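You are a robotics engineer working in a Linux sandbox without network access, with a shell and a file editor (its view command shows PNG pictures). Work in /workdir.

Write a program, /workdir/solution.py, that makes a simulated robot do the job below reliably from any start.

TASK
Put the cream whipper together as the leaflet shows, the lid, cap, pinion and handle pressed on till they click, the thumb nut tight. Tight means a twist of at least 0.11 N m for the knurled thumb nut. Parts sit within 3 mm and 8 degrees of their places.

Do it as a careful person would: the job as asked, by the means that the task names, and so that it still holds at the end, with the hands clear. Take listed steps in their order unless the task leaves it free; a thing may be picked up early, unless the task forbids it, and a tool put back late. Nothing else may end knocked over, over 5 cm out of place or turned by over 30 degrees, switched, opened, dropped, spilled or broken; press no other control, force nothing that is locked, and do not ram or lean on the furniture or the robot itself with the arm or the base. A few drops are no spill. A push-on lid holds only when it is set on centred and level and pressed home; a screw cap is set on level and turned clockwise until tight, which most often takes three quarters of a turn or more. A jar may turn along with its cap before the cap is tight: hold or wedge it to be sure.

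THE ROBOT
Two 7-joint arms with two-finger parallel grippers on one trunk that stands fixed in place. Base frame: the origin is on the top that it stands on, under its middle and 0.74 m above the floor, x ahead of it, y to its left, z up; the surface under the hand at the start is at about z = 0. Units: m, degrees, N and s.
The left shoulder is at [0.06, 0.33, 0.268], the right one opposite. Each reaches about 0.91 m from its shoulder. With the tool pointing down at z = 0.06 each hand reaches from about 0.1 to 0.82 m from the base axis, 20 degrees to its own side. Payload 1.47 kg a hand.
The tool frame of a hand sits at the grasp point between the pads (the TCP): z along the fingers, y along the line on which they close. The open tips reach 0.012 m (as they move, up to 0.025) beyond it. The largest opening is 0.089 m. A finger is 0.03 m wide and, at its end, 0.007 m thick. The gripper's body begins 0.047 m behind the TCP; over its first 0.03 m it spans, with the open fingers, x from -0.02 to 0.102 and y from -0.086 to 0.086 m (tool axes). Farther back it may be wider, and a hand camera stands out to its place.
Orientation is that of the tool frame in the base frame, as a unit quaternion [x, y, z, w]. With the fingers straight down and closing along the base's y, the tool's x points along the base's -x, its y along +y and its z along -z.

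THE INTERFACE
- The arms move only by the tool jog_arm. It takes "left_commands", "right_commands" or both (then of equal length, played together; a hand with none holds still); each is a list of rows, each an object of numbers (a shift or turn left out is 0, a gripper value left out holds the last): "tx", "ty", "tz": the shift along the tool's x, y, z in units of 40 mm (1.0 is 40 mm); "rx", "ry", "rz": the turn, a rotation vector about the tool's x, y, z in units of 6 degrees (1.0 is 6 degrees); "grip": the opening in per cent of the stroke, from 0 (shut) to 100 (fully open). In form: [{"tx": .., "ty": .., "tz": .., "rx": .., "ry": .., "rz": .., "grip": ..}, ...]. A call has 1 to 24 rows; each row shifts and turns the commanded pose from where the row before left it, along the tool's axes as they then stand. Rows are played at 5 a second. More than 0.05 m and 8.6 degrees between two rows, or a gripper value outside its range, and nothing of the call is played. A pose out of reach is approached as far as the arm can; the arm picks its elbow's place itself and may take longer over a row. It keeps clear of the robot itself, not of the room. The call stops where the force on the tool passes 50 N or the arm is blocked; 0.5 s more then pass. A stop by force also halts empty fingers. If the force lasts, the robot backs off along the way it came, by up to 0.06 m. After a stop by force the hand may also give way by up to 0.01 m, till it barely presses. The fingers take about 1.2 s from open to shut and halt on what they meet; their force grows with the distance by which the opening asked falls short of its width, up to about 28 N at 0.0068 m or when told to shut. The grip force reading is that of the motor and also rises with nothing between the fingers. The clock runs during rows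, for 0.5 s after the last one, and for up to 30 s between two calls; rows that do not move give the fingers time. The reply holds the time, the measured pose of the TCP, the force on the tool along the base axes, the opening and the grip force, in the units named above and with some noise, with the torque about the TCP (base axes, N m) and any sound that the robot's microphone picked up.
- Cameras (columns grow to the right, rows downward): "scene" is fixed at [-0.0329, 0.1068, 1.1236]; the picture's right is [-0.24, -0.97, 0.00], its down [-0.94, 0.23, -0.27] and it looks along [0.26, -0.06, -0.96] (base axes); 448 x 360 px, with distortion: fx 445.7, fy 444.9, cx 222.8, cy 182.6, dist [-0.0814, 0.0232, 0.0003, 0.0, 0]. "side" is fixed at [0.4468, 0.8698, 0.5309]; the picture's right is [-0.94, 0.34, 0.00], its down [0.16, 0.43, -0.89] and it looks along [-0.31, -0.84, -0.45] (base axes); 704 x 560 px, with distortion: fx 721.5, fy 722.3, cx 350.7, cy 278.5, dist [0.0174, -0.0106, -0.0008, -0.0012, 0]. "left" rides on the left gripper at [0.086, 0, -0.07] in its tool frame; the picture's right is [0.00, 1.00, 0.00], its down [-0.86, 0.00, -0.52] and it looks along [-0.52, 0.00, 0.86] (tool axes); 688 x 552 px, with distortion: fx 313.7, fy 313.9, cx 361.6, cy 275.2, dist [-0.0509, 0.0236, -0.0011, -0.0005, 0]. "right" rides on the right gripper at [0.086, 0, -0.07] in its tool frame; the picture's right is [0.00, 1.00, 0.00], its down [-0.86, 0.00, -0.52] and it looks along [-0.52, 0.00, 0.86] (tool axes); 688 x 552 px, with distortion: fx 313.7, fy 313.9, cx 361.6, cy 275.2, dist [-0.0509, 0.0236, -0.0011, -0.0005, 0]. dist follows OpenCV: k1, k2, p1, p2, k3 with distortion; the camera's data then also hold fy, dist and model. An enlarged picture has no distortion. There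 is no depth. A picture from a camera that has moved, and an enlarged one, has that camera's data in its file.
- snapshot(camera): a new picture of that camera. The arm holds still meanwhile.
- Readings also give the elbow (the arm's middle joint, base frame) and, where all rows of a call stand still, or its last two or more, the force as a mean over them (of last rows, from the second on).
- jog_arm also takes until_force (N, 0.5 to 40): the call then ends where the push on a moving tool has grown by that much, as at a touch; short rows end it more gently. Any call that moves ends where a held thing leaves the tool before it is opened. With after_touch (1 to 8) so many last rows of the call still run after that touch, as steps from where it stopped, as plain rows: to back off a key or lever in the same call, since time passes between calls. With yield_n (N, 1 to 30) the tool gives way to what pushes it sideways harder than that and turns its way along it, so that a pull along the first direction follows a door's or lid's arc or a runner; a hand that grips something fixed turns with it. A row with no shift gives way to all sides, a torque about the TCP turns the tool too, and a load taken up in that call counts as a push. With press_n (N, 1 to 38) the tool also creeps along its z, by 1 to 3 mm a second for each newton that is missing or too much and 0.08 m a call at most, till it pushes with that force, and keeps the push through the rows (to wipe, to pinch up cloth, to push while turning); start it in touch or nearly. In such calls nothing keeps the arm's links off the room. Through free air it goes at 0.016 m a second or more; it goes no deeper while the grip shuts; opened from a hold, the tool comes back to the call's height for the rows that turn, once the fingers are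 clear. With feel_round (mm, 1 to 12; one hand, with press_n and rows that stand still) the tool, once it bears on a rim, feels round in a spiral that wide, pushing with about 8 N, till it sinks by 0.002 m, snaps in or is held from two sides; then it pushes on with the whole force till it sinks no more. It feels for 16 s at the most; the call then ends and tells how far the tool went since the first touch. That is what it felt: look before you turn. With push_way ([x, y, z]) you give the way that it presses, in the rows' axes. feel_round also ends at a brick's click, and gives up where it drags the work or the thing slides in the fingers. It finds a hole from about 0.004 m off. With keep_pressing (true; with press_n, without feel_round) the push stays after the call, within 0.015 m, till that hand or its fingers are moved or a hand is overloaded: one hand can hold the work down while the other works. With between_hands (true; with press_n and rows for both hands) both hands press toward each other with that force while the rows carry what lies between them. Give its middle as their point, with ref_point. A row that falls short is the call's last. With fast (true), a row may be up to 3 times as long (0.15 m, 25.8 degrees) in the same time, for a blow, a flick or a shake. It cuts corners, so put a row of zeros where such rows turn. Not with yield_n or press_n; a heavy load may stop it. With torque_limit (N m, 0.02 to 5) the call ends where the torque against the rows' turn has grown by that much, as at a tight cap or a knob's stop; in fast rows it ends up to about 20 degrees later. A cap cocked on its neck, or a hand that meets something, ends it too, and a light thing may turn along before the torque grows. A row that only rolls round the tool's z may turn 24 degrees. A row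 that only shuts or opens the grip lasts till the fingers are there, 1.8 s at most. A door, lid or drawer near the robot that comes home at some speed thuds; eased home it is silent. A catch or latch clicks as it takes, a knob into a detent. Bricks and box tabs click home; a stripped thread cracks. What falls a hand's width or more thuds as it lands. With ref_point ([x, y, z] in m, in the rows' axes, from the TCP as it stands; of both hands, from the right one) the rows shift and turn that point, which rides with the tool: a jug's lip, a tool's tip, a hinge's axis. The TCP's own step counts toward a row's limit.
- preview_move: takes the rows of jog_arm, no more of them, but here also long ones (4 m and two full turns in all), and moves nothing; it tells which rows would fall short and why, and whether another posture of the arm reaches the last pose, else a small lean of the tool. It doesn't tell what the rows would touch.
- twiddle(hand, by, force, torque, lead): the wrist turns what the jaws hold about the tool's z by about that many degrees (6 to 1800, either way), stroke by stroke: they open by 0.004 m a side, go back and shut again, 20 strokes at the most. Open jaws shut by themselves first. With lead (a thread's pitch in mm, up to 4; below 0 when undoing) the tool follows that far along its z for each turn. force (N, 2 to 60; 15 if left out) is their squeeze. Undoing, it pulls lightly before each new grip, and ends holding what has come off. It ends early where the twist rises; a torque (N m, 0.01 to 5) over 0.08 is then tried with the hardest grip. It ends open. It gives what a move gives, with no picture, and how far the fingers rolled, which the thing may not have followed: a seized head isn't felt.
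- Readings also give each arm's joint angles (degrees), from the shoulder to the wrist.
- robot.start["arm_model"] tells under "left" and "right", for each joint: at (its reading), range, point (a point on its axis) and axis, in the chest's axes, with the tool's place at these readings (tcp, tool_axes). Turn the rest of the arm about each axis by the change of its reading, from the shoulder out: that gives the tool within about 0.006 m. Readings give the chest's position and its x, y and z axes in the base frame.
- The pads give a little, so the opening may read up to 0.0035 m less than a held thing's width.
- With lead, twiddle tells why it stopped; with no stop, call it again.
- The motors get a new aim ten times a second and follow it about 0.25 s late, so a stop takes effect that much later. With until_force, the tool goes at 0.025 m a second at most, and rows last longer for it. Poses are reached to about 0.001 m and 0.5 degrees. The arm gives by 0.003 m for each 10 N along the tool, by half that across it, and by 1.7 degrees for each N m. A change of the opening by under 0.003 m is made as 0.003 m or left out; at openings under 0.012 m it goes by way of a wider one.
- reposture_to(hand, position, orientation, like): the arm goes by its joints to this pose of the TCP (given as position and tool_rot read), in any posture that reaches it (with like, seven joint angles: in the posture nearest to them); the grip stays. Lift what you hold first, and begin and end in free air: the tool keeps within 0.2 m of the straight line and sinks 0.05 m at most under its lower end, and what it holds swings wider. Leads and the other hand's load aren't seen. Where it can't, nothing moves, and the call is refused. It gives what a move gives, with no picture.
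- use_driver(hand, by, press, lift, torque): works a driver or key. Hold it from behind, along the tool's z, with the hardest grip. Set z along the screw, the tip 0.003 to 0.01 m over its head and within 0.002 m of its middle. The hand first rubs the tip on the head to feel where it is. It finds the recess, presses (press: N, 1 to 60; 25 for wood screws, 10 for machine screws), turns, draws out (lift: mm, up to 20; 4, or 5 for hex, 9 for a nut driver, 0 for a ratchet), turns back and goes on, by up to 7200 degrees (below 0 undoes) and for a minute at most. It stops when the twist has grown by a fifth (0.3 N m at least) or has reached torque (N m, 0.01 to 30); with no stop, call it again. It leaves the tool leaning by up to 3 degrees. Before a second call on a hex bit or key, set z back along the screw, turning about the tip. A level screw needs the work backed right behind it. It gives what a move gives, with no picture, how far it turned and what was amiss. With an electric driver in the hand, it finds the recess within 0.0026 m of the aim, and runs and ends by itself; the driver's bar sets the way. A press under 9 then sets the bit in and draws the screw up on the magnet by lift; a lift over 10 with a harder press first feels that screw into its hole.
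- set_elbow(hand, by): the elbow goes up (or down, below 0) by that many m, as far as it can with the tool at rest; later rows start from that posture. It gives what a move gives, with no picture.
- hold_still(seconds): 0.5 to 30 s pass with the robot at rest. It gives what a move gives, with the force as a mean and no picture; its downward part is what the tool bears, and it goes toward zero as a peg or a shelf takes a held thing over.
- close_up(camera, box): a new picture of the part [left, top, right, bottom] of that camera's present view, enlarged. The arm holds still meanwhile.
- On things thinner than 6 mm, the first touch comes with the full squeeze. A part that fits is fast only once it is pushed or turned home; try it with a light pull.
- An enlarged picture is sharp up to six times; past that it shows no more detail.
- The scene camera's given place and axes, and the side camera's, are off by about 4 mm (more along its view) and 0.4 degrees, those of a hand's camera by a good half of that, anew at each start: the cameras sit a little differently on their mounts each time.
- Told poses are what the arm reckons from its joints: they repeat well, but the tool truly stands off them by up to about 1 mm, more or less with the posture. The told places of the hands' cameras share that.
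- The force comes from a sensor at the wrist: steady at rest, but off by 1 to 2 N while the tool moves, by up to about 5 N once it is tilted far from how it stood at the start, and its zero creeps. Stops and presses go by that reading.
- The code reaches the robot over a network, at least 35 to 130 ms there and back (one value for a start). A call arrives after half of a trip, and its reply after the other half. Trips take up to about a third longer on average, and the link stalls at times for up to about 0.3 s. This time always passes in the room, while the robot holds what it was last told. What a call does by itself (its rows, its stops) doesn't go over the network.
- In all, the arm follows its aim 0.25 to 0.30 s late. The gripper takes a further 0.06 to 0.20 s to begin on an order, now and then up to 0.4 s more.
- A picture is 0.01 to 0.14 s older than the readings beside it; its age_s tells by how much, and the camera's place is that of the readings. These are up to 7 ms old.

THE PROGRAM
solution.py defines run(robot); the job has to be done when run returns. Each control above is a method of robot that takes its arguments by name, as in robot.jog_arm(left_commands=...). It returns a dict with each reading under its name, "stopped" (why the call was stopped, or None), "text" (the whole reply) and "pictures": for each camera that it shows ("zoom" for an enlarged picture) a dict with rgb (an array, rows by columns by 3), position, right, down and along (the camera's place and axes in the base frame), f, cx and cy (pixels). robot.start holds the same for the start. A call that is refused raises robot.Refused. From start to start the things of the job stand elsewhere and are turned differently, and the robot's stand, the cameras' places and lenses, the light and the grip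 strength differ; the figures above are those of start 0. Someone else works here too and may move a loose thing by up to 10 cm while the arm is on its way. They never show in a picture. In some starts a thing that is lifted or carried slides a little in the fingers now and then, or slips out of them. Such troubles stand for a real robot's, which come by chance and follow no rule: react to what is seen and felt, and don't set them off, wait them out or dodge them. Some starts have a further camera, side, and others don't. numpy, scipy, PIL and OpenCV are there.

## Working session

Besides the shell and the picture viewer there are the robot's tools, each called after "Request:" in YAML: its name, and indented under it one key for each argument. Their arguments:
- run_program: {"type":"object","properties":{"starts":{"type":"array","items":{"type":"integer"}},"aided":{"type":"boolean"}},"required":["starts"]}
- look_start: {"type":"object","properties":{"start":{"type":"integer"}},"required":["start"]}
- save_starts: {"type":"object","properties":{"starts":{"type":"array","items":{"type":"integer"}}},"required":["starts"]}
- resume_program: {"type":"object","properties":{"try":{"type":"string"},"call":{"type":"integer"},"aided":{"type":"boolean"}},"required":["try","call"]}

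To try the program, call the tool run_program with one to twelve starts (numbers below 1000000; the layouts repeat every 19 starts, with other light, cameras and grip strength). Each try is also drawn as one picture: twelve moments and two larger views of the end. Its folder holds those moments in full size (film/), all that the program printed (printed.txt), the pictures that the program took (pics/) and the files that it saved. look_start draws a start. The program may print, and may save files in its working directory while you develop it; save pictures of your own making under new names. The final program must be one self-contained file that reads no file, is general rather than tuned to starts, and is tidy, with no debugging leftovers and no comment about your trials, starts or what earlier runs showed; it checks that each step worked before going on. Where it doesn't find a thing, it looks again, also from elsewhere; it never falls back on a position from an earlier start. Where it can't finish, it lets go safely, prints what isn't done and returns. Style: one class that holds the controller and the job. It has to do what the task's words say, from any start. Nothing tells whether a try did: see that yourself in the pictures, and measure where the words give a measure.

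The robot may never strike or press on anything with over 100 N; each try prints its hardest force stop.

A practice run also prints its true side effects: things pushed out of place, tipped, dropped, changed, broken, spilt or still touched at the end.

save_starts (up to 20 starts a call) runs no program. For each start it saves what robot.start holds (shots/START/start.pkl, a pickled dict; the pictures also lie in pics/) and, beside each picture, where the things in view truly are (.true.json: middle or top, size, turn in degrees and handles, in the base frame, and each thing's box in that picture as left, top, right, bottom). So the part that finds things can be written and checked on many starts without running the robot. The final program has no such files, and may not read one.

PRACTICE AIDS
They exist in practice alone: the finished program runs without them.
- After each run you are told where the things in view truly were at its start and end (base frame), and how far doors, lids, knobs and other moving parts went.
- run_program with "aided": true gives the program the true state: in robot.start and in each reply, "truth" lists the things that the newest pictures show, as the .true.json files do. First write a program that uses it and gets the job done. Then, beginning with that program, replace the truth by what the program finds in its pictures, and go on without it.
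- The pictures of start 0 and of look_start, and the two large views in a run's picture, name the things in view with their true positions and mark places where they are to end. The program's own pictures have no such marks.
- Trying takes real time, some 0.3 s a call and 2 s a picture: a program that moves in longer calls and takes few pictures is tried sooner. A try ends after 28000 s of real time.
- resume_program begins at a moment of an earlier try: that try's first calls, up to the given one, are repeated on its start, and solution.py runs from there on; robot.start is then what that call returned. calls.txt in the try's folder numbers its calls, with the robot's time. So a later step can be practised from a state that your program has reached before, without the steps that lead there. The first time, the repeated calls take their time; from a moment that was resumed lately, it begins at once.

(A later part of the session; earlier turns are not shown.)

```bash
cd /workdir; cat src/a_head.py src/a_init.py src/b_geom.py src/c_fit.py
```

```text
"""Assembles the cream whipper with two arms, guided by the hand cameras and the wrist force."""
import contextlib
import functools
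import heapq
import itertools

import cv2
import numpy as np
from scipy.spatial.transform import Rotation


class Whipper:
    """Controller and job. Poses are 4 x 4 matrices; lengths are in m, those of the tables in mm."""

    class Setback(Exception):
        """A step did not work out; lost names a part that has to be looked for."""

        def __init__(self, what, lost=None):
            super().__init__(what)
            self.lost = lost

    # Shapes, each in its own frame with z up from its foot.
    # Turned pieces are (x, y, closed profile of (radius, z)).
    TURNED = {
        'jar': [(0, 0, ((0, 0), (58.2, 0), (58.2, 90.5), (55.2, 93.7), (48.2, 93.7), (48.2, 106.8),
                        (47.2, 107.8), (44.1, 107.8), (51.1, 4), (0, 4))),
                (0, 0, ((0, 6.3), (12.8, 6.8), (3, 6.8), (3, 23.3), (2, 24.3), (0, 24.3)))],
        'dasher': [(0, 0, ((0, 0), (9, 0), (9, 93), (7, 95), (4, 95), (4, 121.5), (2.5, 123), (0, 123)))],
        'ring': [(0, 0, ((48.8, 0), (57.2, 0), (57.2, 6.5), (50.3, 6.5), (48.8, 5)))],
        'lid': [(0, 0, ((53, 0), (56, 0), (56, 13.5), (4.3, 13.5), (4.3, 6), (53, 6))),
                (-12, -36, ((0, 13.5), (9.5, 13.5), (9.5, 21.2), (0, 22))),
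                (46, 0, ((0, 13.5), (3.9, 13.5), (3.9, 39.5), (2.9, 39.5), (2.9, 51.7), (2.1, 52.5), (0, 52.5)))],
        'cap': [(0, 0, ((0, 9), (9.7, 9), (9.7, 1.2), (11, 0), (13.45, 0), (13.45, 15), (11.4, 17), (0, 17)))],
        'pinion': [(0, 0, ((0, 9), (4.1, 9), (4.1, 1.3), (5.4, 0), (9.8, 0), (9.8, 16), (7.5, 16), (7.5, 27),
                           (6.5, 28), (0, 28)))],
        'spacer': [(0, 0, ((4.3, 1), (5.3, 0), (9.5, 0), (9.5, 9), (5.3, 9), (4.3, 8)))],
        'wheel': [(0, 0, ((4.3, 0), (20, 0), (34.6, 6), (9.5, 6), (9.5, 16), (4.3, 16))),
                  (27, 0, ((0, 6), (3, 6), (3, 22), (2, 23), (0, 23)))],
        'nut': [(0, 0, ((3.25, 0), (7, 0), (7, 3.8), (12.55, 3.8), (12.55, 15), (3.25, 15)))],
        'handle': [(0, 0, ((0, 9), (3.2, 9), (3.2, 1.2), (4.4, 0), (7.5, 0), (7.5, 18), (10.2, 36), (9.3, 46.6),
                           (7.9, 48.7), (3.8, 50.6), (0, 51)))],
        'pin': [(0, 0, ((0, 0), (3, 0), (3, 15.5), (2, 16.5), (0, 16.5)))],
        'bowl': [(0, 0, ((0, 0), (70, 0), (116, 79), (110, 79), (0, 60)))],
    }
    # Blocks are (middle, half sizes, radius of their edges).
    BLOCKS = {
        'dasher': [((0, 0, 28), (38, 2.5, 28), 2.2), ((0, 0, 28), (2.5, 38, 28), 2.2)],
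        'lid': [((-39, 7, 34.2), (7, 18.8, 20.6), 5)],
    }
    CLEAR = ('jar',)
    # The turn after which a part that is not round looks the same again.
    PERIODS = {'dasher': 90, 'lid': 360, 'wheel': 360}

    # The leans (degrees) at which a part comes to rest, the likeliest first, if it doesn't just stand.
    RESTS = {'dasher': (0, 90), 'cap': (0, 90, 180), 'pinion': (90, 0, 180), 'spacer': (0, 90),
             'nut': (0, 90, 180), 'handle': (86, 0)}
    # The leans at which a dropped part may be propped against something else.
    PROPS = {'ring': (20, 40, 55, 70, 82)}
    # How far (degrees) from a rest a part may lean when it is let go, and still settle into it.
    SLANTS = {'dasher': 7, 'cap': 14, 'pinion': 14, 'spacer': 42, 'nut': 14, 'handle': 7}
    # A thing's patch as seen from above (height, inner and outer radius) and its colour against the
    # table's: the ranges of log brightness, of red over green and of yellow over blue.
    LOOKS = {
        'jar': ((40, 0, 50), (-.6, .6), (-.2, -.028), (-.06, .13)),
        'lid': ((13, 0, 54), (-1.5, 1), (.28, 1.4), (.12, .85)),
        'ring': ((5, 50, 56), (-.8, .6), (.3, .8), (.3, .9)),
        'wheel': ((6, 0, 32), (-1, .7), (-.55, -.08), (.03, .26)),
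        'dasher': ((38, 0, 26), (-1.1, .7), (.09, .33), (.2, .66)),
        'handle': ((9, 0, 10), (-1, .5), (.2, .5), (.3, .8)),
        'pinion': ((10, 0, 10), (-1.3, 1.2), (0, .38), (.25, 1.3)),
        'nut': ((12, 0, 11), (-1.3, 1.3), (-.06, .38), (.2, 1.3)),
        'cap': ((14, 0, 12), (.25, 1.5), (-.08, .12), (-.08, .25)),
        'spacer': ((6, 0, 8), (-3, -.2), (-.1, .12), (-.1, .14)),
        'bowl': ((70, 0, 100), (-.6, 1), (-.03, .16), (.16, .7)),
    }
    SMALL = ('handle', 'pinion', 'nut', 'cap', 'spacer')

    # The leaflet's steps: what a part goes on, where its foot ends there, and how far it slides on.
    STEPS = {
        'dasher': ('jar', (0, 0, 9), 15.3),
        'ring': ('jar', (0, 0, 94.2), 14),
        'lid': ('jar', (0, 0, 102.4), 19.5),
        'cap': ('lid', (-12, -36, 13.5), 9),
        'pinion': ('lid', (0, 0, 14.5), 15.2),
        'spacer': ('lid', (46, 0, 13.5), 39),
        'wheel': ('lid', (46, 0, 23.3), 29.2),
        'nut': ('lid', (46, 0, 40.5), 12),
        'handle': ('wheel', (27, 0, 6.5), 16.5),
    }
    CLICKS = ('lid', 'cap', 'pinion', 'handle')
    # Where a pin stands out of a part: the height of the face to press on, and the fingers' opening.
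    SHOULDERS = {'lid': (13.5, 16), 'spacer': (9, 12), 'wheel': (16, 12)}
    # The upright line on which the pads close (x, y, from z, to z), and the part's width there.
    GRIPS = {
        'dasher': (0, 0, 74, 93, 18),
        'ring': (52, 0, 3, 6.5, 10.4),
        'lid': (-39, 7, 27, 50, 14),
        'cap': (0, 0, 4, 15, 27),
        'pinion': (0, 0, 6.5, 16, 19.6),
        'spacer': (0, 0, 2, 9, 19),
        'wheel': (0, 0, 8, 16, 19),
        'nut': (0, 0, 7, 15, 25),
        'handle': (0, 0, 30, 44, 20),
    }
    # Where that line is no axis of symmetry: the ways that the camera's side may face on the part.
    FACINGS = {'ring': (90, -90), 'lid': (90, -90), 'wheel': (0, 180, 15, -15, 165, -165, 30, -30, 150, -150)}

    # The places (x, y) that the survey looks down at, and the way that the camera faces there.
    VIEWS = ((.38, .34, 0), (.35, .05, 0), (.35, -.1, 0), (.38, -.34, 0), (.15, .15, 180), (.15, -.15, 180),
             (.25, .5, 90), (.25, -.5, -90), (.42, -.15, 90), (.42, .15, -90))

    HANDS = ('left', 'right')
    THREAD = .007
    PITCH = 1.0
    TWIST = .14
    TRIES = 20
    STROKE = .089
    CELL = .002
    DETAIL = 6500

    def __init__(self, robot):
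        self.robot = robot
        self.state = dict(robot.start)
        self.arms, self.lenses, self.mounts, self.corrections, self.aims = {}, {}, {}, {}, {}
        for hand in self.HANDS:
            arm = {key: np.array(value, float) for key, value in robot.start['arm_model'][hand].items()}
            arm['point'] += robot.start['chest position']
            arm['tool'] = self.pose(robot.start[hand + '_position'])
            arm['tool'][:3, :3] = Rotation.from_matrix(arm['tool_axes'].T).as_matrix()
            pic = robot.start['pictures'][hand]
            self.arms[hand], self.aims[hand] = arm, arm['tool']
            self.lenses[hand] = {key: pic[key] for key in ('f', 'fy', 'cx', 'cy', 'dist', 'rgb')}
            self.mounts[hand] = np.linalg.inv(arm['tool']) @ self.camera_pose(pic)
            self.corrections[hand] = np.eye(4)
        self.parts = {}      # name: pose of each part that stands by itself or is built in
        self.scores = {}     # name: how well a loose thing matched when it was found
        self.built = []
        self.placed = None   # the part that is on its pin, but not yet known to be home
        self.held = None     # (hand, name, pose in the tool frame)
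        self.active = None   # the hand that is not parked
        self.grasp = None    # (hand, pose in the tool frame) as last planned
        self.failures = []   # the grasps that have failed on the present part, once for each time
        self.misses = 0      # how often the present part has not gone on
        self.cramped = 0     # how often there was no room to take the present part
        self.unclear = 0     # how often in a row the present part could not be measured from close by
        self.nudges = []     # the ways that the present part has been pushed
        self.fast = False    # whether the present part has clicked or is tight
        self.leaflets = []   # the poses at which the leaflet has been seen
        self.skins = {name: self.skin(name) for name in self.TURNED}
        grid = np.meshgrid(np.arange(-.1, .75, self.CELL), np.arange(-.64, .68, self.CELL), [0])
        self.cells = np.stack(grid, -1)[:, :, 0]

    # ------------------------------------------------------------------ geometry

    @staticmethod
    def pose(place=(0, 0, 0), yaw=0.0, pitch=0.0):
        """The pose at a place, pitched about its y and then turned about the vertical (degrees)."""
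        T = np.eye(4)
        T[:3, :3] = Rotation.from_euler('ZY', [yaw, pitch], degrees=True).as_matrix()
        T[:3, 3] = place
        return T

    @staticmethod
    def put(T, points):
        return np.asarray(points) @ T[:3, :3].T + T[:3, 3]

    @staticmethod
    def shifted(T, by):
        T = T.copy()
        T[:3, 3] += by
        return T

    @staticmethod
    def yaw(T):
        return np.degrees(np.arctan2(-T[0, 1], T[1, 1]))

    @staticmethod
    def heading(T):
        """The way that the top of a lying part points."""
        return np.degrees(np.arctan2(T[1, 2], T[0, 2]))

    @staticmethod
    def lean(T):
        return np.degrees(np.arccos(np.clip(T[2, 2], -1, 1)))

    @staticmethod
    def unit(v):
        return v / np.maximum(np.linalg.norm(v, axis=-1, keepdims=True), 1e-12)

    @staticmethod
    def box_gap(points, middle, half):
        d = np.abs(points - middle) - half
        return np.linalg.norm(np.maximum(d, 0), axis=-1) + np.minimum(d.max(axis=-1), 0)

    @staticmethod
    def tip(opening):
        """How far the fingertips reach beyond the TCP."""
        return np.interp(opening, [0, .01, .02, .03, .05, .07, .089],
                         [.0245, .0252, .0254, .025, .0232, .019, .0125])

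    def hand_boxes(self, opening):
        """The gripper as boxes (middles, half sizes) in the tool frame."""
        w, t = opening * 500, self.tip(opening) * 1000
        spans = [(-30, 34, -53, 53, -147, -42), (-58, -30, -18, 18, -116, -70),
                 (68, 112, -16, 16, -98, -56), (34, 75, -6, 6, -126, -80),
                 (-40, 40, -42, 42, -270, -147)]
        for x, y0, y1, z0, z1 in [(15.5, w, w + 7, t - 12, t), (15.5, w, w + 15, t - 48, t - 12),
                                  (13, w + 3, w + 28, t - 62, t - 40),
                                  (8, w + 10, 55 + .75 * w, -85, t - 56)]:
            spans += [(-x, x, y0, y1, z0, z1), (-x, x, -y1, -y0, z0, z1)]
        spans = np.array(spans).reshape(-1, 3, 2) / 1000
        return spans.mean(2), np.diff(spans, axis=2)[..., 0] / 2

    @staticmethod
    @functools.lru_cache(None)
    def section(profile):
        """The inside of a profile as a mask, by tenths of a mm of radius and height."""
        corners = np.array(profile) * 10
        corners[corners[:, 0] == 0, 0] = -9
        mask = np.zeros(corners.max(0).astype(int)[::-1] + 4, np.uint8)
        cv2.fillPoly(mask, [(corners * 16).round().astype(np.int32)], 1, shift=4)
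        mask[0] = 0
        return cv2.erode(mask, np.ones((5, 5))).T > 0

    def inside(self, name, points):
        """Which points (mm, in the part's frame) lie within the opaque body of a part."""
        hit = np.zeros(points.shape[:-1], bool)
        for x, y, profile in self.TURNED[name][name in self.CLEAR:]:
            mask = self.section(profile)
            at = np.hypot(points[..., 0] - x, points[..., 1] - y), points[..., 2]
            hit |= mask[tuple(np.clip(v * 10 + .5, 0, n - 1).astype(int) for v, n in zip(at, mask.shape))]
        for middle, half, edge in self.BLOCKS.get(name, ()):
            hit |= self.box_gap(points, middle, np.subtract(half, edge)) < edge - .15
        return hit

    def contours(self, name, eye, step):
        """Points and tangents (mm, part's frame) of the creases and silhouettes seen from eye."""
        points, tangents = [], []

        def line(a, b):
            n = int(np.linalg.norm(b - a) / step)
            if n > 1:
                points.append(a + np.outer((np.arange(n) + .5) / n, b - a))
                tangents.append(np.tile(self.unit(b - a), (n, 1)))

        for x, y, profile in self.TURNED[name]:
            o = np.array(profile, float)
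            ways = self.unit(o - np.roll(o, 1, 0))
            for (r, z), before, after in zip(o, ways, np.roll(ways, -1, 0)):
                a = np.linspace(0, 2 * np.pi, int(max(16, 6.3 * r / step)), endpoint=False)
                out = (eye[0] - x) * np.cos(a) + (eye[1] - y) * np.sin(a) - r
                facing = [out * dz - (eye[2] - z) * dr > 0 for dr, dz in (before, after)]
                a = a[((before @ after < .85) | (facing[0] != facing[1])) & (r > 0)]
                points.append(np.c_[x + r * np.cos(a), y + r * np.sin(a), z + 0 * a])
                tangents.append(np.c_[-np.sin(a), np.cos(a), 0 * a])
            bearing, reach = np.arctan2(eye[1] - y, eye[0] - x), np.hypot(eye[0] - x, eye[1] - y)
            for (r0, z0), (r1, z1) in zip(o, o[1:]):
                grazing = (r0 + (r1 - r0) * (eye[2] - z0) / max(z1 - z0, 1e-6)) / reach
                if z1 > z0 and abs(grazing) < 1:
                    for a in bearing + np.arccos(grazing) * np.array([1, -1]):
                        line(*(np.array([x + r * np.cos(a), y + r * np.sin(a), z])
                               for r, z in ((r0, z0), (r1, z1))))
        for middle, half, edge in self.BLOCKS.get(name, ()):
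            core = np.subtract(half, edge)
            for axis in np.eye(3):
                for signs in np.unique(np.array(list(np.ndindex(2, 2, 2))) * 2 * (1 - axis) - (1 - axis), axis=0):
                    at = middle + signs * core
                    out = self.unit(np.cross(axis, eye - at))
                    out *= np.sign(out @ signs)
                    if (out * signs >= 0).all():
                        line(at + out * edge - axis * core, at + out * edge + axis * core)
        return np.vstack(points), np.vstack(tangents)

    # ------------------------------------------------------------------ measuring parts in pictures

    @staticmethod
    def project(pic, points):
        """Pixels and depths of base-frame points."""
        local = (np.asarray(points) - pic['eye'][:3, 3]) @ pic['eye'][:3, :3]
        depth = local[..., 2]
        x, y = (local[..., i] / np.maximum(depth, 1e-3) for i in (0, 1))
        k1, k2, p1, p2 = pic.get('dist', np.zeros(4))[:4]
        rr = np.minimum(x * x + y * y, 3)
        gain = 1 + k1 * rr + k2 * rr * rr
        u = x * gain + 2 * p1 * x * y + p2 * (rr + 2 * x * x)
        v = y * gain + 2 * p2 * x * y + p1 * (rr + 2 * y * y)
        return np.stack([pic['f'] * u + pic['cx'], pic.get('fy', pic['f']) * v + pic['cy']], -1), depth

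    @staticmethod
    def sample(image, pixels):
        flat = pixels.reshape(-1, 2).astype(np.float32)
        flat = np.vstack([flat, np.zeros((-len(flat) % 1000, 2), np.float32)]).reshape(-1, 1000, 2)
        values = cv2.remap(image, flat, None, cv2.INTER_LINEAR).reshape(flat.size // 2, -1)
        return values[:pixels.size // 2].reshape(pixels.shape[:-1] + (-1,))

    @staticmethod
    def gradients(pic, blur):
        """Per pixel: edge energy, and its two components by doubled edge angle."""
        if blur not in pic:
            tones = np.log(pic['rgb'].astype(np.float32) + 25)
            grey = tones.mean(2, keepdims=True)
            tones = cv2.GaussianBlur(grey + 1.5 * (tones - grey), (0, 0), blur)
            gx, gy = (cv2.Sobel(tones, cv2.CV_32F, *d) * (blur / 8) for d in ((1, 0), (0, 1)))
            xx, yy, xy = (gx * gx).mean(2), (gy * gy).mean(2), (gx * gy).mean(2)
            pic[blur] = np.dstack([xx + yy, xx - yy, 2 * xy])
        return pic[blur]

    def hidden(self, pic, points, things):
        """Which points the picture can't show, for its border, the gripper or the given parts."""
        pixels, depth = self.project(pic, points)
        size = np.array(pic['rgb'].shape[1::-1])
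        lost = (depth < .02) | (pixels < 6).any(-1) | (pixels > size - 7).any(-1)
        if 'tool' in pic:
            back = np.linalg.inv(pic['tool'])
            eye = self.put(back, pic['eye'][:3, 3])
            way = self.put(back, points) - eye
            way[np.abs(way) < 1e-9] = 1e-9
            middles, halves = self.hand_boxes(pic['opening'])
            for i in [0, *range(5, len(middles))]:
                a, b = (middles[i] - halves[i] - eye) / way, (middles[i] + halves[i] - eye) / way
                lost |= np.minimum(a, b).max(1) < np.minimum(np.maximum(a, b).min(1), 1)
        ways = self.unit(pic['eye'][:3, 3] - points)
        along = np.r_[.4, .8, 1.4, 2, 3, 4, 6, 8, np.arange(10, 60, 3), np.arange(60, 130, 5)] / 1000
        for name, T in things:
            aside = np.linalg.norm(np.cross(self.middle(name, T) - points, ways), axis=1)
            near = ~lost & (aside < np.hypot(self.radius(name), self.height(name) / 2))
            rays = points[near, None] + ways[near, None] * along[:, None]
            lost[near] = self.inside(name, self.put(np.linalg.inv(T), rays) * 1000).any(1)
        return lost

    def outline(self, pic, things, others, count=450):
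        """The visible edge points and tangents of parts that belong together, in the base frame."""
        view = 300 * max(self.project(pic, self.middle(*things[0]))[1], .05) / pic['f']
        reach = min(view, max(self.radius(name) for name, _ in things))
        points, tangents = [], []
        for name, T in things:
            eye = self.put(np.linalg.inv(T), pic['eye'][:3, 3]) * 1000
            p, t = self.contours(name, eye, max(.4, reach * 18000 / count))
            points.append(self.put(T, p / 1000))
            tangents.append(t @ T[:3, :3].T)
        points, tangents = np.vstack(points), np.vstack(tangents)
        seen = ~self.hidden(pic, points, [*things, *others])
        return points[seen], tangents[seen]

    def radius(self, name):
        sizes = [r + np.hypot(x, y) for x, y, profile in self.TURNED[name] for r, _ in profile]
        return max(sizes + [max(half[:2]) for _, half, _ in self.BLOCKS.get(name, ())]) / 1000

    def height(self, name):
        tops = [z for *_, profile in self.TURNED[name] for _, z in profile]
        return max(tops + [m[2] + half[2] for m, half, _ in self.BLOCKS.get(name, ())]) / 1000

    def middle(self, name, T):
        return self.put(T, [0, 0, self.height(name) / 2])

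    def bulk(self, name, T):
        """The point of a part's axis round which most of it lies."""
        x, y, z = self.skins[name].T
        return self.put(T, [0, 0, np.average(z, weights=x * x + y * y)])

    def in_picture(self, pic, points, tangents):
        """Pixels of edge points and the edges' normals there."""
        pixels = self.project(pic, points)[0]
        way = self.unit(self.project(pic, points + tangents * 1e-4)[0] - pixels)
        return pixels, way[..., ::-1] * [1, -1]

    def agreement(self, pic, pixels, normals, blur):
        """How well the picture's edges run along the given ones: 1 at best, 0 by chance."""
        g = self.sample(self.gradients(pic, blur), pixels)
        nx, ny = normals[..., 0], normals[..., 1]
        return (g[..., 1] * (nx * nx - ny * ny) + g[..., 2] * 2 * nx * ny) / (g[..., 0] + .02 ** 2)

    def search(self, pic, things, others, span, turns, axes):
        """The few shifts (within span, along two axes) and turns in their plane that match best."""
        centre = self.bulk(*things[0])
        per_m = pic['f'] / max(self.project(pic, centre)[1], .03)
        apart = np.ptp(turns[:2])
        blur = float(np.clip(round(per_m * max(span / 14, self.radius(things[0][0]) * apart / 300)), 1.5, 5))
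        stride = 1.2 * blur / per_m
        steps = np.arange(-(span // stride), span // stride + 1) * stride
        shifts = np.stack(np.meshgrid(steps, steps), -1) @ axes
        peaks = []
        for turn in turns:
            move = self.pose(centre)
            move[:3, :3] = Rotation.from_rotvec(np.radians(turn) * np.cross(*axes)).as_matrix()
            move = move @ self.pose(-centre)
            points, tangents = self.outline(pic, [(n, move @ T) for n, T in things], others, 200)
            if len(points) > 15:
                normals = self.in_picture(pic, points, tangents)[1]
                pixels = self.project(pic, points + shifts[:, :, None])[0]
                scores = np.float32(self.agreement(pic, pixels, normals, blur).mean(-1))
                top = scores >= cv2.dilate(scores, np.ones((3, 3)))
                peaks += [(score, shift, turn, move) for score, shift in zip(scores[top], shifts[top])]
        found = []
        for _, shift, turn, move in sorted(peaks, key=lambda peak: -peak[0])[:40]:
            if all(np.linalg.norm(shift - s) > 1.9 * stride or abs(turn - t) > 1.5 * apart for s, t, _ in found):
                found.append((shift, turn, self.shifted(move, shift)))
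        return [move for *_, move in found]

    def edge_offsets(self, pic, pixels, normals, reach):
        """For each edge point: how far off the picture's edge lies (px), and how clear it is."""
        steps = np.arange(-reach - 1, reach + 1.1, .5)
        g = self.sample(self.gradients(pic, 1.5 if reach > 4 else 1.0),
                        pixels[:, None] + normals[:, None] * steps[:, None])
        nx, ny = normals[:, :1], normals[:, 1:]
        across = np.sqrt(np.maximum(g[..., 1] * (nx * nx - ny * ny) + g[..., 2] * 2 * nx * ny, 0))
        left, here, right = across[:, :-2], across[:, 1:-1], across[:, 2:]
        clear = here ** 2 / (g[:, 1:-1, 0] + .015 ** 2) * (here > left) * (here >= right)
        clear *= here > .25 * across.max(1, keepdims=True)
        i = np.arange(len(g)), (clear * here ** .3 * np.exp(-(steps[1:-1] / reach) ** 2)).argmax(1)
        bend = np.minimum(left[i] - 2 * here[i] + right[i], -1e-9)
        return steps[1:-1][i[1]] + np.clip(.25 * (left[i] - right[i]) / bend, -.5, .5), clear[i]

    def refine(self, pic, things, others, slack, frame):
        """Fits the edges of parts that move as one. slack is the likely error of the given pose of
        the first: mm along and degrees about the frame's axes. Gives that pose and the share of
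        the edges that was found."""
        name, T = things[0]
        prior = T
        riders = [(n, np.linalg.inv(T) @ own) for n, own in things]
        slack = np.maximum(np.r_[np.array(slack[:3]) / 1000, np.radians(slack[3:])], 1e-7)
        for reach in (9, 7, 5, 4, 3, 3):
            points, tangents = self.outline(pic, [(n, T @ own) for n, own in riders], others)
            if len(points) < 20:
                return T, 0.0
            pixels, normals = self.in_picture(pic, points, tangents)
            offsets, clear = self.edge_offsets(pic, pixels, normals, reach)
            centre = self.middle(name, T)
            nudges = [*frame.T, *(np.cross(axis, points - centre) for axis in frame.T)]
            slopes = np.stack([((self.project(pic, points + 1e-5 * d)[0] - pixels) * normals).sum(1)
                               for d in nudges], 1) / 1e-5 * slack
            drift = np.r_[(centre - self.middle(name, prior)) @ frame,
                          Rotation.from_matrix(T[:3, :3] @ prior[:3, :3].T).as_rotvec() @ frame] / slack
            step = np.zeros(6)
            for _ in range(4):
                miss = offsets - slopes @ step
                weights = clear / (1 + (miss / (reach / 3)) ** 2) ** 2 * 60 / len(points)
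                step = np.linalg.solve(slopes.T * weights @ slopes + np.eye(6),
                                       slopes.T * weights @ offsets - drift)
            move = self.pose(centre + frame @ (step * slack)[:3])
            move[:3, :3] = Rotation.from_rotvec(frame @ (step * slack)[3:]).as_matrix()
            T = move @ self.pose(-centre) @ T
        return T, float((clear * (np.abs(miss) < 2)).mean())
```

```bash
cd /workdir; cat src/f_find.py src/f_look.py
```

```text
    # ------------------------------------------------------------------ finding things

    def uncovered(self, pic, skip=()):
        """The pixels that show neither the robot nor a known thing."""
        clear = np.ones(pic['rgb'].shape[:2], np.uint8)
        balls = self.obstacles(skip)
        for hand in () if 'tool' in pic else self.HANDS:
            centres, radii, T = self.arm_balls(hand, np.array([self.state[hand + '_joint angles']]))
            gripper = self.put(T[0], [(0, 0, -.15), (0, 0, -.08), (.08, 0, -.08), (0, 0, -.02)])
            balls = np.vstack([balls, np.c_[centres[0], radii + .015], np.c_[gripper, [.07, .085, .04, .06]]])
        if self.held:
            points = self.put(self.where(self.held[1]), self.skins[self.held[1]])
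            balls = np.vstack([balls, np.c_[points, np.zeros(len(points))]])
        pixels, depth = self.project(pic, balls[:, :3])
        sizes = (balls[:, 3] + .006) * pic['f'] / np.maximum(depth, .03)
        for pixel, size in zip(pixels[depth > .03].clip(-3000, 3000), sizes[depth > .03]):
            cv2.circle(clear, pixel.round().astype(int).tolist(), int(size + .5), 0, -1)
        if 'tool' in pic:
            middles, halves = self.hand_boxes(pic['opening'])
            signs = np.array(list(itertools.product((-1, 1), repeat=3)))
            for i in [0, *range(5, len(middles))]:
                pixels, depth = self.project(pic, self.put(pic['tool'], middles[i] + signs * (halves[i] + .001)))
                if (depth > .01).sum() > 3:
                    cv2.fillConvexPoly(clear, cv2.convexHull(pixels[depth > .01].astype(np.int32)), 0)
        return clear.astype(np.float32)

    def from_above(self, pic, image, level):
        """An image of the picture's size laid out over the table's cells, as seen at a height."""
        pixels, depth = self.project(pic, self.cells + [0, 0, level])
        pixels[depth < .03] = -9
        return cv2.remap(image, pixels.astype(np.float32), None, cv2.INTER_LINEAR)

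    @staticmethod
    def tones(pic):
        """Per pixel: log brightness, red over green and yellow over blue."""
        logs = np.log(cv2.GaussianBlur(pic['rgb'], (0, 0), .7).astype(np.float32) + 8)
        return logs @ np.float32([[1 / 3, 1, .5], [1 / 3, -1, .5], [1 / 3, 0, -1]])

    def against_table(self, pic, clear):
        """The tones of a wide picture less those of the table, whose brightness varies."""
        tones = self.tones(pic)
        table = self.from_above(pic, tones, 0)[self.from_above(pic, clear, 0) > .99]
        table = np.median(table if len(table) else tones.reshape(-1, 3), axis=0)
        filled = np.where(clear > 0, tones[..., 0], table[0])
        tones[..., 0] -= cv2.medianBlur((filled * 45).astype(np.uint8), 101) / 45
        tones[..., 1:] -= table[1:]
        return tones

    def coloured(self, name, tones):
        """From 0 to 1, how well tones go with a thing's colour."""
        low, high = np.float32(self.LOOKS[name][1:]).T
        return np.clip(np.minimum(tones - low, high - tones) / np.float32([.15, .04, .06]) + .5, 0, 1).prod(-1)

    def patches(self, pic, tones, clear, name):
        """The best few spots of a thing's colour and size, as (score, name, place)."""
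        level, inner, outer = np.array(self.LOOKS[name][0]) / 1000
        seen = self.from_above(pic, clear, level)
        match = self.from_above(pic, self.coloured(name, tones) * clear, level)
        span = np.arange(-int((1.3 * outer + .014) / self.CELL), int((1.3 * outer + .014) / self.CELL) + 1)
        r = np.hypot(span, span[:, None]) * self.CELL
        means = []
        for kernel in ((r >= inner) & (r <= outer), (r < inner - .006) | (r > 1.1 * outer + .006) & (r <= r[0].min())):
            kernel = np.float32(kernel / kernel.sum())
            total, share = (cv2.filter2D(a, -1, kernel, borderType=cv2.BORDER_CONSTANT) for a in (match, seen))
            means.append(total / np.maximum(share, .3 if name == 'bowl' else .6))
        small = name in self.SMALL
        score, found = means[0] - means[1] * (1 + small), []
        while score.max() > .2 + .3 * small and len(found) < 4:
            place = self.cells[np.unravel_index(score.argmax(), score.shape)]
            found.append((score.max(), name, place))
            score[np.linalg.norm(self.cells - place, axis=-1) < outer + .015] = 0
        return found

    def resting(self, name, place, lean):
        """The pose of a part that rests on the table at that lean, with its bulk over a place."""
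        T = self.pose(pitch=lean) @ self.pose(yaw=45 if name == 'dasher' else 90)
        return self.grounded(name, self.shifted(T, place - self.bulk(name, T)))

    def rests(self, name, place, props=()):
        """The poses in which a part may rest there, the likeliest first. The dasher may lie on one
        blade as well as on two."""
        poses = [self.resting(name, place, lean) for lean in self.RESTS.get(name, (0,)) + props]
        return poses + [self.grounded(name, poses[-1] @ self.pose(yaw=45))] * (name == 'dasher')

    def shows(self, pic, name, T):
        """Whether enough of a thing at T would be in the picture to judge it."""
        return self.hidden(pic, self.put(T, self.skins[name]), ()).mean() <= (.6 if name == 'bowl' else .25)

    def colour_match(self, wide, tones, name, T):
        """How well a thing at T goes with the colours of a wide picture; -1 if too little of it shows."""
        if not self.shows(wide, name, T):
            return -1
        points = self.put(T, self.skins[name])
        points = points[~self.hidden(wide, points, [(name, T)])]
        return self.coloured(name, self.sample(tones, self.project(wide, points)[0])).mean() if len(points) else -1

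    def spills(self, wide, tones, name, T):
        """Whether a thing's colour goes on beyond its outline at T, so that it is something bigger."""
        pixels, depth = self.project(wide, self.put(T, self.skins[name]))
        outside = cv2.fillConvexPoly(np.ones(tones.shape[:2], np.uint8), cv2.convexHull(pixels.astype(np.int32)), 0)
        gap = cv2.distanceTransform(outside, cv2.DIST_L2, 3) * depth.mean() / wide['f']
        around = self.coloured(name, tones[(gap > .005) & (gap < .035)])
        return around.sum() > .1 * len(around)

    def identify(self, pic, wide, tones, names, place):
        """Which of the named things lies about there: (score, name, pose)."""
        best = (0, None, None)
        for name in names:
            least = max(.47 if name in self.SMALL else .4, min(self.scores.get(name, 0), .62))
            for unusual, T in enumerate(self.rests(name, place, self.PROPS.get(name, ()))):
                if best[0] > .8:
                    break
                T, share = self.fit_resting(pic, [(name, T)], .006 + self.radius(name) / 3, 2, any_turn=True)
                if name not in self.SMALL and share < .75:
                    T, share = self.fit_propped(pic, name, *self.fit_resting(pic, [(name, T)], .008, 2))
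                colour = self.colour_match(wide, tones, name, T) * self.shows(pic, name, T)
                score = share * min(1, .6 + colour) * (.88 if unusual else 1) * (colour > 0)
                self.note('identify', pic, [(name, T)], share, colour)  # DEV
                if score > max(best[0], least) and not (name == 'dasher' and self.spills(wide, tones, name, T)):
                    best = score, name, self.settled(name, T)
        return best

    def is_sure(self, name):
        return self.scores.get(name, 0) > (.6 if name in self.SMALL else .5)

    def forget_moved(self, wide, tones, names):
        """Drops those of the named parts that a wide picture shows to be gone from their places."""
        for name in self.parts.keys() & names:
            pixels = self.project(wide, self.put(self.parts[name], self.skins[name]))[0]
            match = self.colour_match(wide, tones, name, self.parts[name])
            print('  still there', name, round(match, 2))  # DEV
            if 0 <= match < .1 and self.sample(self.uncovered(wide, [name]), pixels).mean() > .6:
                del self.parts[name]
                self.scores.pop(name, None)

    def scan(self, camera, wide, near=None):
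        """Goes through the spots in a wide picture that nothing known explains (near a place, if
        given), and notes the things that close-ups show there. Parts lie no farther back than the leaflet."""
        loose = [name for name in self.LOOKS if name not in (*self.built, self.placed, *(self.held or ())[1:2])]
        tones = self.against_table(wide, self.uncovered(wide))
        if near is not None:
            self.forget_moved(wide, tones, self.STEPS.keys() & loose)
        clear = self.uncovered(wide)
        spots = [spot for name in loose for spot in self.patches(wide, tones, clear, name)]
        if 'jar' in loose:
            spots += [(0, 'jar', place) for _, name, place in spots if name == 'nut']
        back, checked = max((T[0, 3] for T in self.leaflets), default=np.inf), []
        for score, name, place in sorted(spots, key=lambda s: (s[1] in self.SMALL, -s[0])):
            small = name in self.SMALL
            pixel = self.project(wide, place + [0, 0, self.LOOKS[name][0][0] / 1000])[0]
            if (near is not None and np.linalg.norm(place[:2] - near[:2]) > .2
                    or place[0] > back and name != 'bowl'
                    or self.is_sure(name) and (near is None or score < .7)
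                    or small and self.sample(clear, pixel)[0] < .5
                    or any(np.linalg.norm(place - p) < .02 for p in checked)):
                continue
            names = [n for n in loose if (n in self.SMALL if small else n == name)
                     and self.colour_match(wide, tones, n, self.resting(n, place, 0)) > .08 * (n != name)]
            if not names:
                continue
            pic = self.close_up(camera, [(name, self.resting(name, place, 0))], .022)
            print('spot', name, place, round(score, 2), names)  # DEV
            score, name, T = self.identify(pic, wide, tones, sorted(names, key=lambda n: n != name), place)
            print('  ->', name, round(score, 2))  # DEV
            if name:
                self.parts[name], self.scores[name] = T, score
                clear = self.uncovered(wide)
            if name or small:
                checked.append(place)

    def find_leaflet(self, pics):
        """Finds the leaning leaflet by its bright border. A further place is noted only where it
        matches clearly better than those known before."""
        along, up = np.linspace(-.95, .95, 12), np.linspace(.05, .7, 8)
        inner, outer = (np.vstack([self.sheet(along, np.full(12, d / .33)) * [1, 1, d > 0],
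                                   self.sheet(np.full(8, d / .21 - 1), up), self.sheet(np.full(8, 1 - d / .21), up)])
                        for d in (.008, -.008))
        images = [np.dstack([cv2.dilate(self.tones(pic)[..., 0], np.ones((3, 3))), self.uncovered(pic, ['leaflet'])])
                  for pic in pics]

        def match(places, yaw):
            score = 0
            for pic, image in zip(pics, images):
                a, b = (self.sample(image, self.project(pic, places[:, None] + self.put(self.pose(yaw=yaw), p))[0])
                        for p in (inner, outer))
                score += (np.clip(a[..., 0] - b[..., 0], -.4, .4) * (a[..., 1] + b[..., 1] > 1.99)).sum(1)
            return score

        known = max((match(T[None, :3, 3], self.yaw(T))[0] for T in self.leaflets), default=0)
        places = np.stack(np.meshgrid(np.arange(.35, .85, .008), np.arange(-.5, .6, .008), [0]), -1).reshape(-1, 3)
        best, found = max(known + 3, 6), []
        for yaw in range(-36, 37, 3) if known < 6 else ():
            score = match(places, yaw)
            if score.max() > best:
                best, found = score.max(), [self.pose(places[score.argmax()], yaw)]
        self.leaflets += found
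        print('leaflet', round(known, 1), round(best, 1), [(T[:2, 3] * 1000, round(self.yaw(T))) for T in self.leaflets])  # DEV

    # ------------------------------------------------------------------ keeping track of the parts

    def where(self, name):
        if self.held and self.held[1] == name:
            return self.tool(self.held[0]) @ self.held[2]
        return self.parts[name]

    def in_view(self, skip):
        """The parts other than those given, with their poses."""
        names = [*self.parts, *(self.held[1:2] if self.held else ())]
        return [(name, self.where(name)) for name in names if name not in skip]

    def grounded(self, name, T):
        """The pose shifted up or down till the part rests on the table."""
        return self.shifted(T, (0, 0, -self.put(T, self.skins[name])[:, 2].min()))

    def settled(self, name, T):
        """The pose brought down to the table, unless it is that of a big part that lies on other things."""
        P = self.grounded(name, T)
        aloft = name not in self.SMALL and T[2, 3] > P[2, 3] + .005
        return T if aloft and self.load_gap(name, T, self.obstacles([name])) < .003 else P

    def fit(self, pic, things, slack, searches, frame=None, good=.75):
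        """Fits the edges at the given poses and, while the match is not good, wherever the searches
        (span, turns, and the two of the frame's axes to shift along) lead. Gives the first part's
        pose and the share of the edges that was found."""
        frame = np.eye(3) if frame is None else frame
        others = self.in_view([name for name, _ in things])
        best = self.refine(pic, things, others, slack, frame)
        for span, turns, axes in searches:
            there = [(name, best[0] @ np.linalg.inv(things[0][1]) @ T) for name, T in things]
            if best[1] < good or not span:
                for move in self.search(pic, there, others, span, turns, frame.T[list(axes)])[:4 if span else 2]:
                    found = self.refine(pic, [(name, move @ T) for name, T in there], others, slack, frame)
                    best = found if found[1] > best[1] + .025 else best
                    if best[1] > good:
                        break
        return best

    def fit_resting(self, pic, things, span, height_slack, any_turn=False):
        """Fits parts that rest on the table and may have been shifted and turned on it."""
        name, T = things[0]
        lying = 8 < self.lean(T) < 172
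        give = 8 if lying and name not in self.SMALL else .1
        period = 360 if lying else self.PERIODS.get(name, 0)
        if any_turn:
            searches = [(span, range(0, period or 1, 10))] * (1 + (lying and name == 'dasher'))
        else:
            searches = [(span, (-9, 0, 9) if period else (0,)), (2.5 * span, range(-40, 41, 10) if period else (0,))]
        if period and not lying:
            searches += [(0, range(0, period, 5))] * (any_turn or name not in self.built) + [(.004, range(-6, 7, 2))]
        return self.fit(pic, things, [5, 5, height_slack, give, give, 8 * (period > 0)],
                        [(*search, (0, 1)) for search in searches])

    def fit_propped(self, pic, name, T, share):
        """Where a big part matches badly as it stands at T: its fit with one side propped up, if that is good."""
        if name not in self.PERIODS or self.lean(T) > 30 or share > .6:
            return T, share
        centre, slack, fits = self.bulk(name, T), [5, 5, 2, 8, 8, 8], []
        for way in range(0, 360, 30):
            P = self.pose(centre, way, 12) @ self.pose(yaw=self.yaw(T) - way)
            P = self.grounded(name, self.shifted(P, centre - self.bulk(name, P)))
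            fits.append(self.fit(pic, [(name, P)], slack, [(.012, (-8, 0, 8), (0, 1))]))
        P = max(fits, key=lambda fit: fit[1])[0]
        P, other = self.fit(pic, [(name, P)], slack, [(0, range(0, self.PERIODS[name], 5), (0, 1))], P[:3, :3])
        return (P, other) if other > max(share + .1, .56) else (T, share)

    def measure(self, hand, name):
        """Measures anew a loose part, and which way up it is; tells whether it is still about there."""
        last = self.settled(name, self.parts[name])
        pic = self.close_up(hand, [(name, last)], .018)
        T, share = self.fit_propped(pic, name, *self.fit_resting(pic, [(name, last)], .008, .4))
        for P in self.rests(name, self.bulk(name, last)) if name in self.RESTS else ():
            if share < .7:
                P, other = self.fit_resting(pic, [(name, P)], .008, .4, any_turn=True)
                T, share = (P, other) if other > max(share + .1, .62) else (T, share)
        self.note('measure', pic, [(name, T)], share)  # DEV
        if share > .53:
            self.parts[name] = T
        return share > .53

    def whipper(self):
        """The built-in parts that show from outside; the first carries the others."""
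        inner = ('jar', 'dasher') if 'lid' in self.built else ('dasher',)
        return [(name, self.parts[name]) for name in sorted(self.built, key=lambda n: n != 'lid') if name not in inner]

    def shift_whipper(self, move):
        self.parts.update({name: move @ self.parts[name] for name in self.parts if name in (*self.built, self.placed)})

    def measure_whipper(self, hand, span=.008):
        """Measures anew the parts that are put together so far, as one thing."""
        jar = self.parts['jar']
        self.shift_whipper(self.pose(jar[:3, 3] * [1, 1, 0], self.yaw(jar)) @ np.linalg.inv(jar))
        things = self.whipper()
        pic = self.close_up(hand, things, span + .008)
        T, share = self.fit_resting(pic, things, span, .5, any_turn=span > .05)
        move = T @ np.linalg.inv(things[0][1])
        self.note('whipper', pic, [(n, move @ P) for n, P in things], share)  # DEV
        found = share > (.47 if 'lid' in self.built else .38)
        if found:
            self.shift_whipper(move)
            if self.crank() and self.placed != 'nut':
                self.fit_crank(pic)
        return found

    def crank(self):
        """The wheel and the handle, as far as they are on."""
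        return [name for name in ('wheel', 'handle') if name in (*self.built, self.placed)]

    def fit_crank(self, pic):
        """Finds how the crank is turned on its stud, by its pin or the handle on that."""
        names, hub = self.crank(), self.parts['wheel']
        mark = 'handle' if 'handle' in names else 'pin'
        sums, most = [], 1
        for turn in range(0, 360, 2):
            T = hub @ self.pose(yaw=turn) @ self.pose(np.array(self.STEPS['handle'][1]) / 1000)
            points, tangents = self.outline(pic, [(mark, T)], self.in_view(names), 200)
            sums.append(self.agreement(pic, *self.in_picture(pic, points, tangents), 2).sum() if len(points) else 0)
            most = max(most, len(points))
        before, peak, after = np.roll(sums, 1 - np.argmax(sums))[:3]
        print('  crank match', round(peak / most, 2), 2 * np.argmax(sums))  # DEV
        if peak > .33 * most:
            turn = 2 * np.argmax(sums) + (after - before) / (2 * peak - before - after + 1e-9)
            move = hub @ self.pose(yaw=turn) @ np.linalg.inv(hub)
            self.parts.update({name: move @ self.parts[name] for name in names})
            self.note('crank', pic, [(name, self.parts[name]) for name in names], peak / most)  # DEV

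    def measure_pin(self, hand, name):
        """Takes a close look at what a part goes on, and corrects the whipper's place by that."""
        seat, things = self.seat(name), self.whipper()
        pic = self.close_up(hand, [(name, seat), (name, self.shifted(seat, (0, 0, self.slide(name) / 2)))], .004)
        T, share = self.fit(pic, things, [1, 1, .3, 0, 0, 0], ())
        move = T @ np.linalg.inv(things[0][1])
        self.note('pin', pic, [(n, move @ P) for n, P in things], share)  # DEV
        print('      pin moved', (T - things[0][1])[:3, 3] * 1000)  # DEV
        if share > .45:
            self.shift_whipper(move)

    def measure_load(self):
        """Measures how the carried part lies in the fingers; tells whether it was made out."""
        hand, name, own = self.held
        pic = self.close_up(hand, [(name, self.where(name))], .018)
        slack = [1.5, 1.5, 1.5, 1, 4, 3 * (name in self.PERIODS)]
        near = [(.004, (0,), (0, 1)), (.018, range(-16, 17, 8), (0, 2)), (.006, range(-6, 7, 3), (0, 2)),
                (.004, range(-6, 7, 3), (0, 1))]
        T, share = self.fit(pic, [(name, pic['tool'] @ own)], slack, near, pic['tool'][:3, :3], .72)
        if share < .55:
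            far = [(.018, range(-48, 49, 8), (0, 2)), *near[2:]]
            T, share = self.fit(pic, [(name, T)], slack, far, pic['tool'][:3, :3], .72)
        self.note('load', pic, [(name, T)], share)  # DEV
        if share > .53:
            self.held = hand, name, np.linalg.inv(pic['tool']) @ T
        return share > .53

    def calibrate(self, hand):
        """Finds how a hand's camera sits on its mount, from views of one big part all round."""
        base = self.arms[hand]['point'][0, :2]
        for name in sorted(self.parts.keys() & {'lid', 'ring'},
                           key=lambda n: abs(np.linalg.norm(self.parts[n][:2, 3] - base) - .35)):
            slopes, places = [], []
            for height, yaws in ((.26, (0, 120, 240)), (.14, (240, 120, 0))):
                for yaw in yaws:
                    place = (*self.parts[name][:2, 3], height)
                    if not self.approach([dict(hand=hand, tool=self.tool_pose(place, yaw + off), opening=self.STROKE,
                                               back=np.zeros(3), cost=abs(off) / 30) for off in range(-45, 46, 15)]):
                        continue
                    pic = self.close_up(hand, [(name, self.parts[name])], .012)
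                    T, share = self.fit(pic, [(name, self.parts[name])], [8, 8, 8, .3, .3, 5 * (name == 'lid')],
                                        [(.008, (0,), (0, 1)), (.008, (0,), (0, 2)), (.008, (0,), (1, 2))], good=.8)
                    self.note('calibrate', pic, [(name, T)], share)  # DEV
                    if share < .56:
                        raise self.Setback(f'the {name} is not where it was', name)
                    axes, ray = pic['eye'][:3, :3], T[:3, 3] - pic['eye'][:3, 3]
                    slopes.append(np.c_[axes * .003, np.cross(axes.T, ray).T * .006, -np.eye(3)[:, :2]])
                    places.append(T[:3, 3] - self.parts[name][:3, 3] * [1, 1, 0])
            while len(places) > 4:
                A, b = np.vstack(slopes), -np.hstack(places)
                x = np.linalg.solve(A.T @ A + np.eye(8) * .0002 ** 2, A.T @ b)
                misses = np.abs(A @ x - b)
                print('calibration', hand, x[:3] * 3, np.degrees(x[3:6] * .006), ((A @ x - b) * 1000).round(2))  # DEV
                if misses.max() < .001:
                    correction = self.pose(x[:3] * .003)
                    correction[:3, :3] = Rotation.from_rotvec(x[3:6] * .006).as_matrix()
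                    self.corrections[hand] = self.corrections[hand] @ correction
                    return
                del slopes[misses.argmax() // 3], places[misses.argmax() // 3]
        raise self.Setback(f'the views of the {hand} camera do not agree')
```

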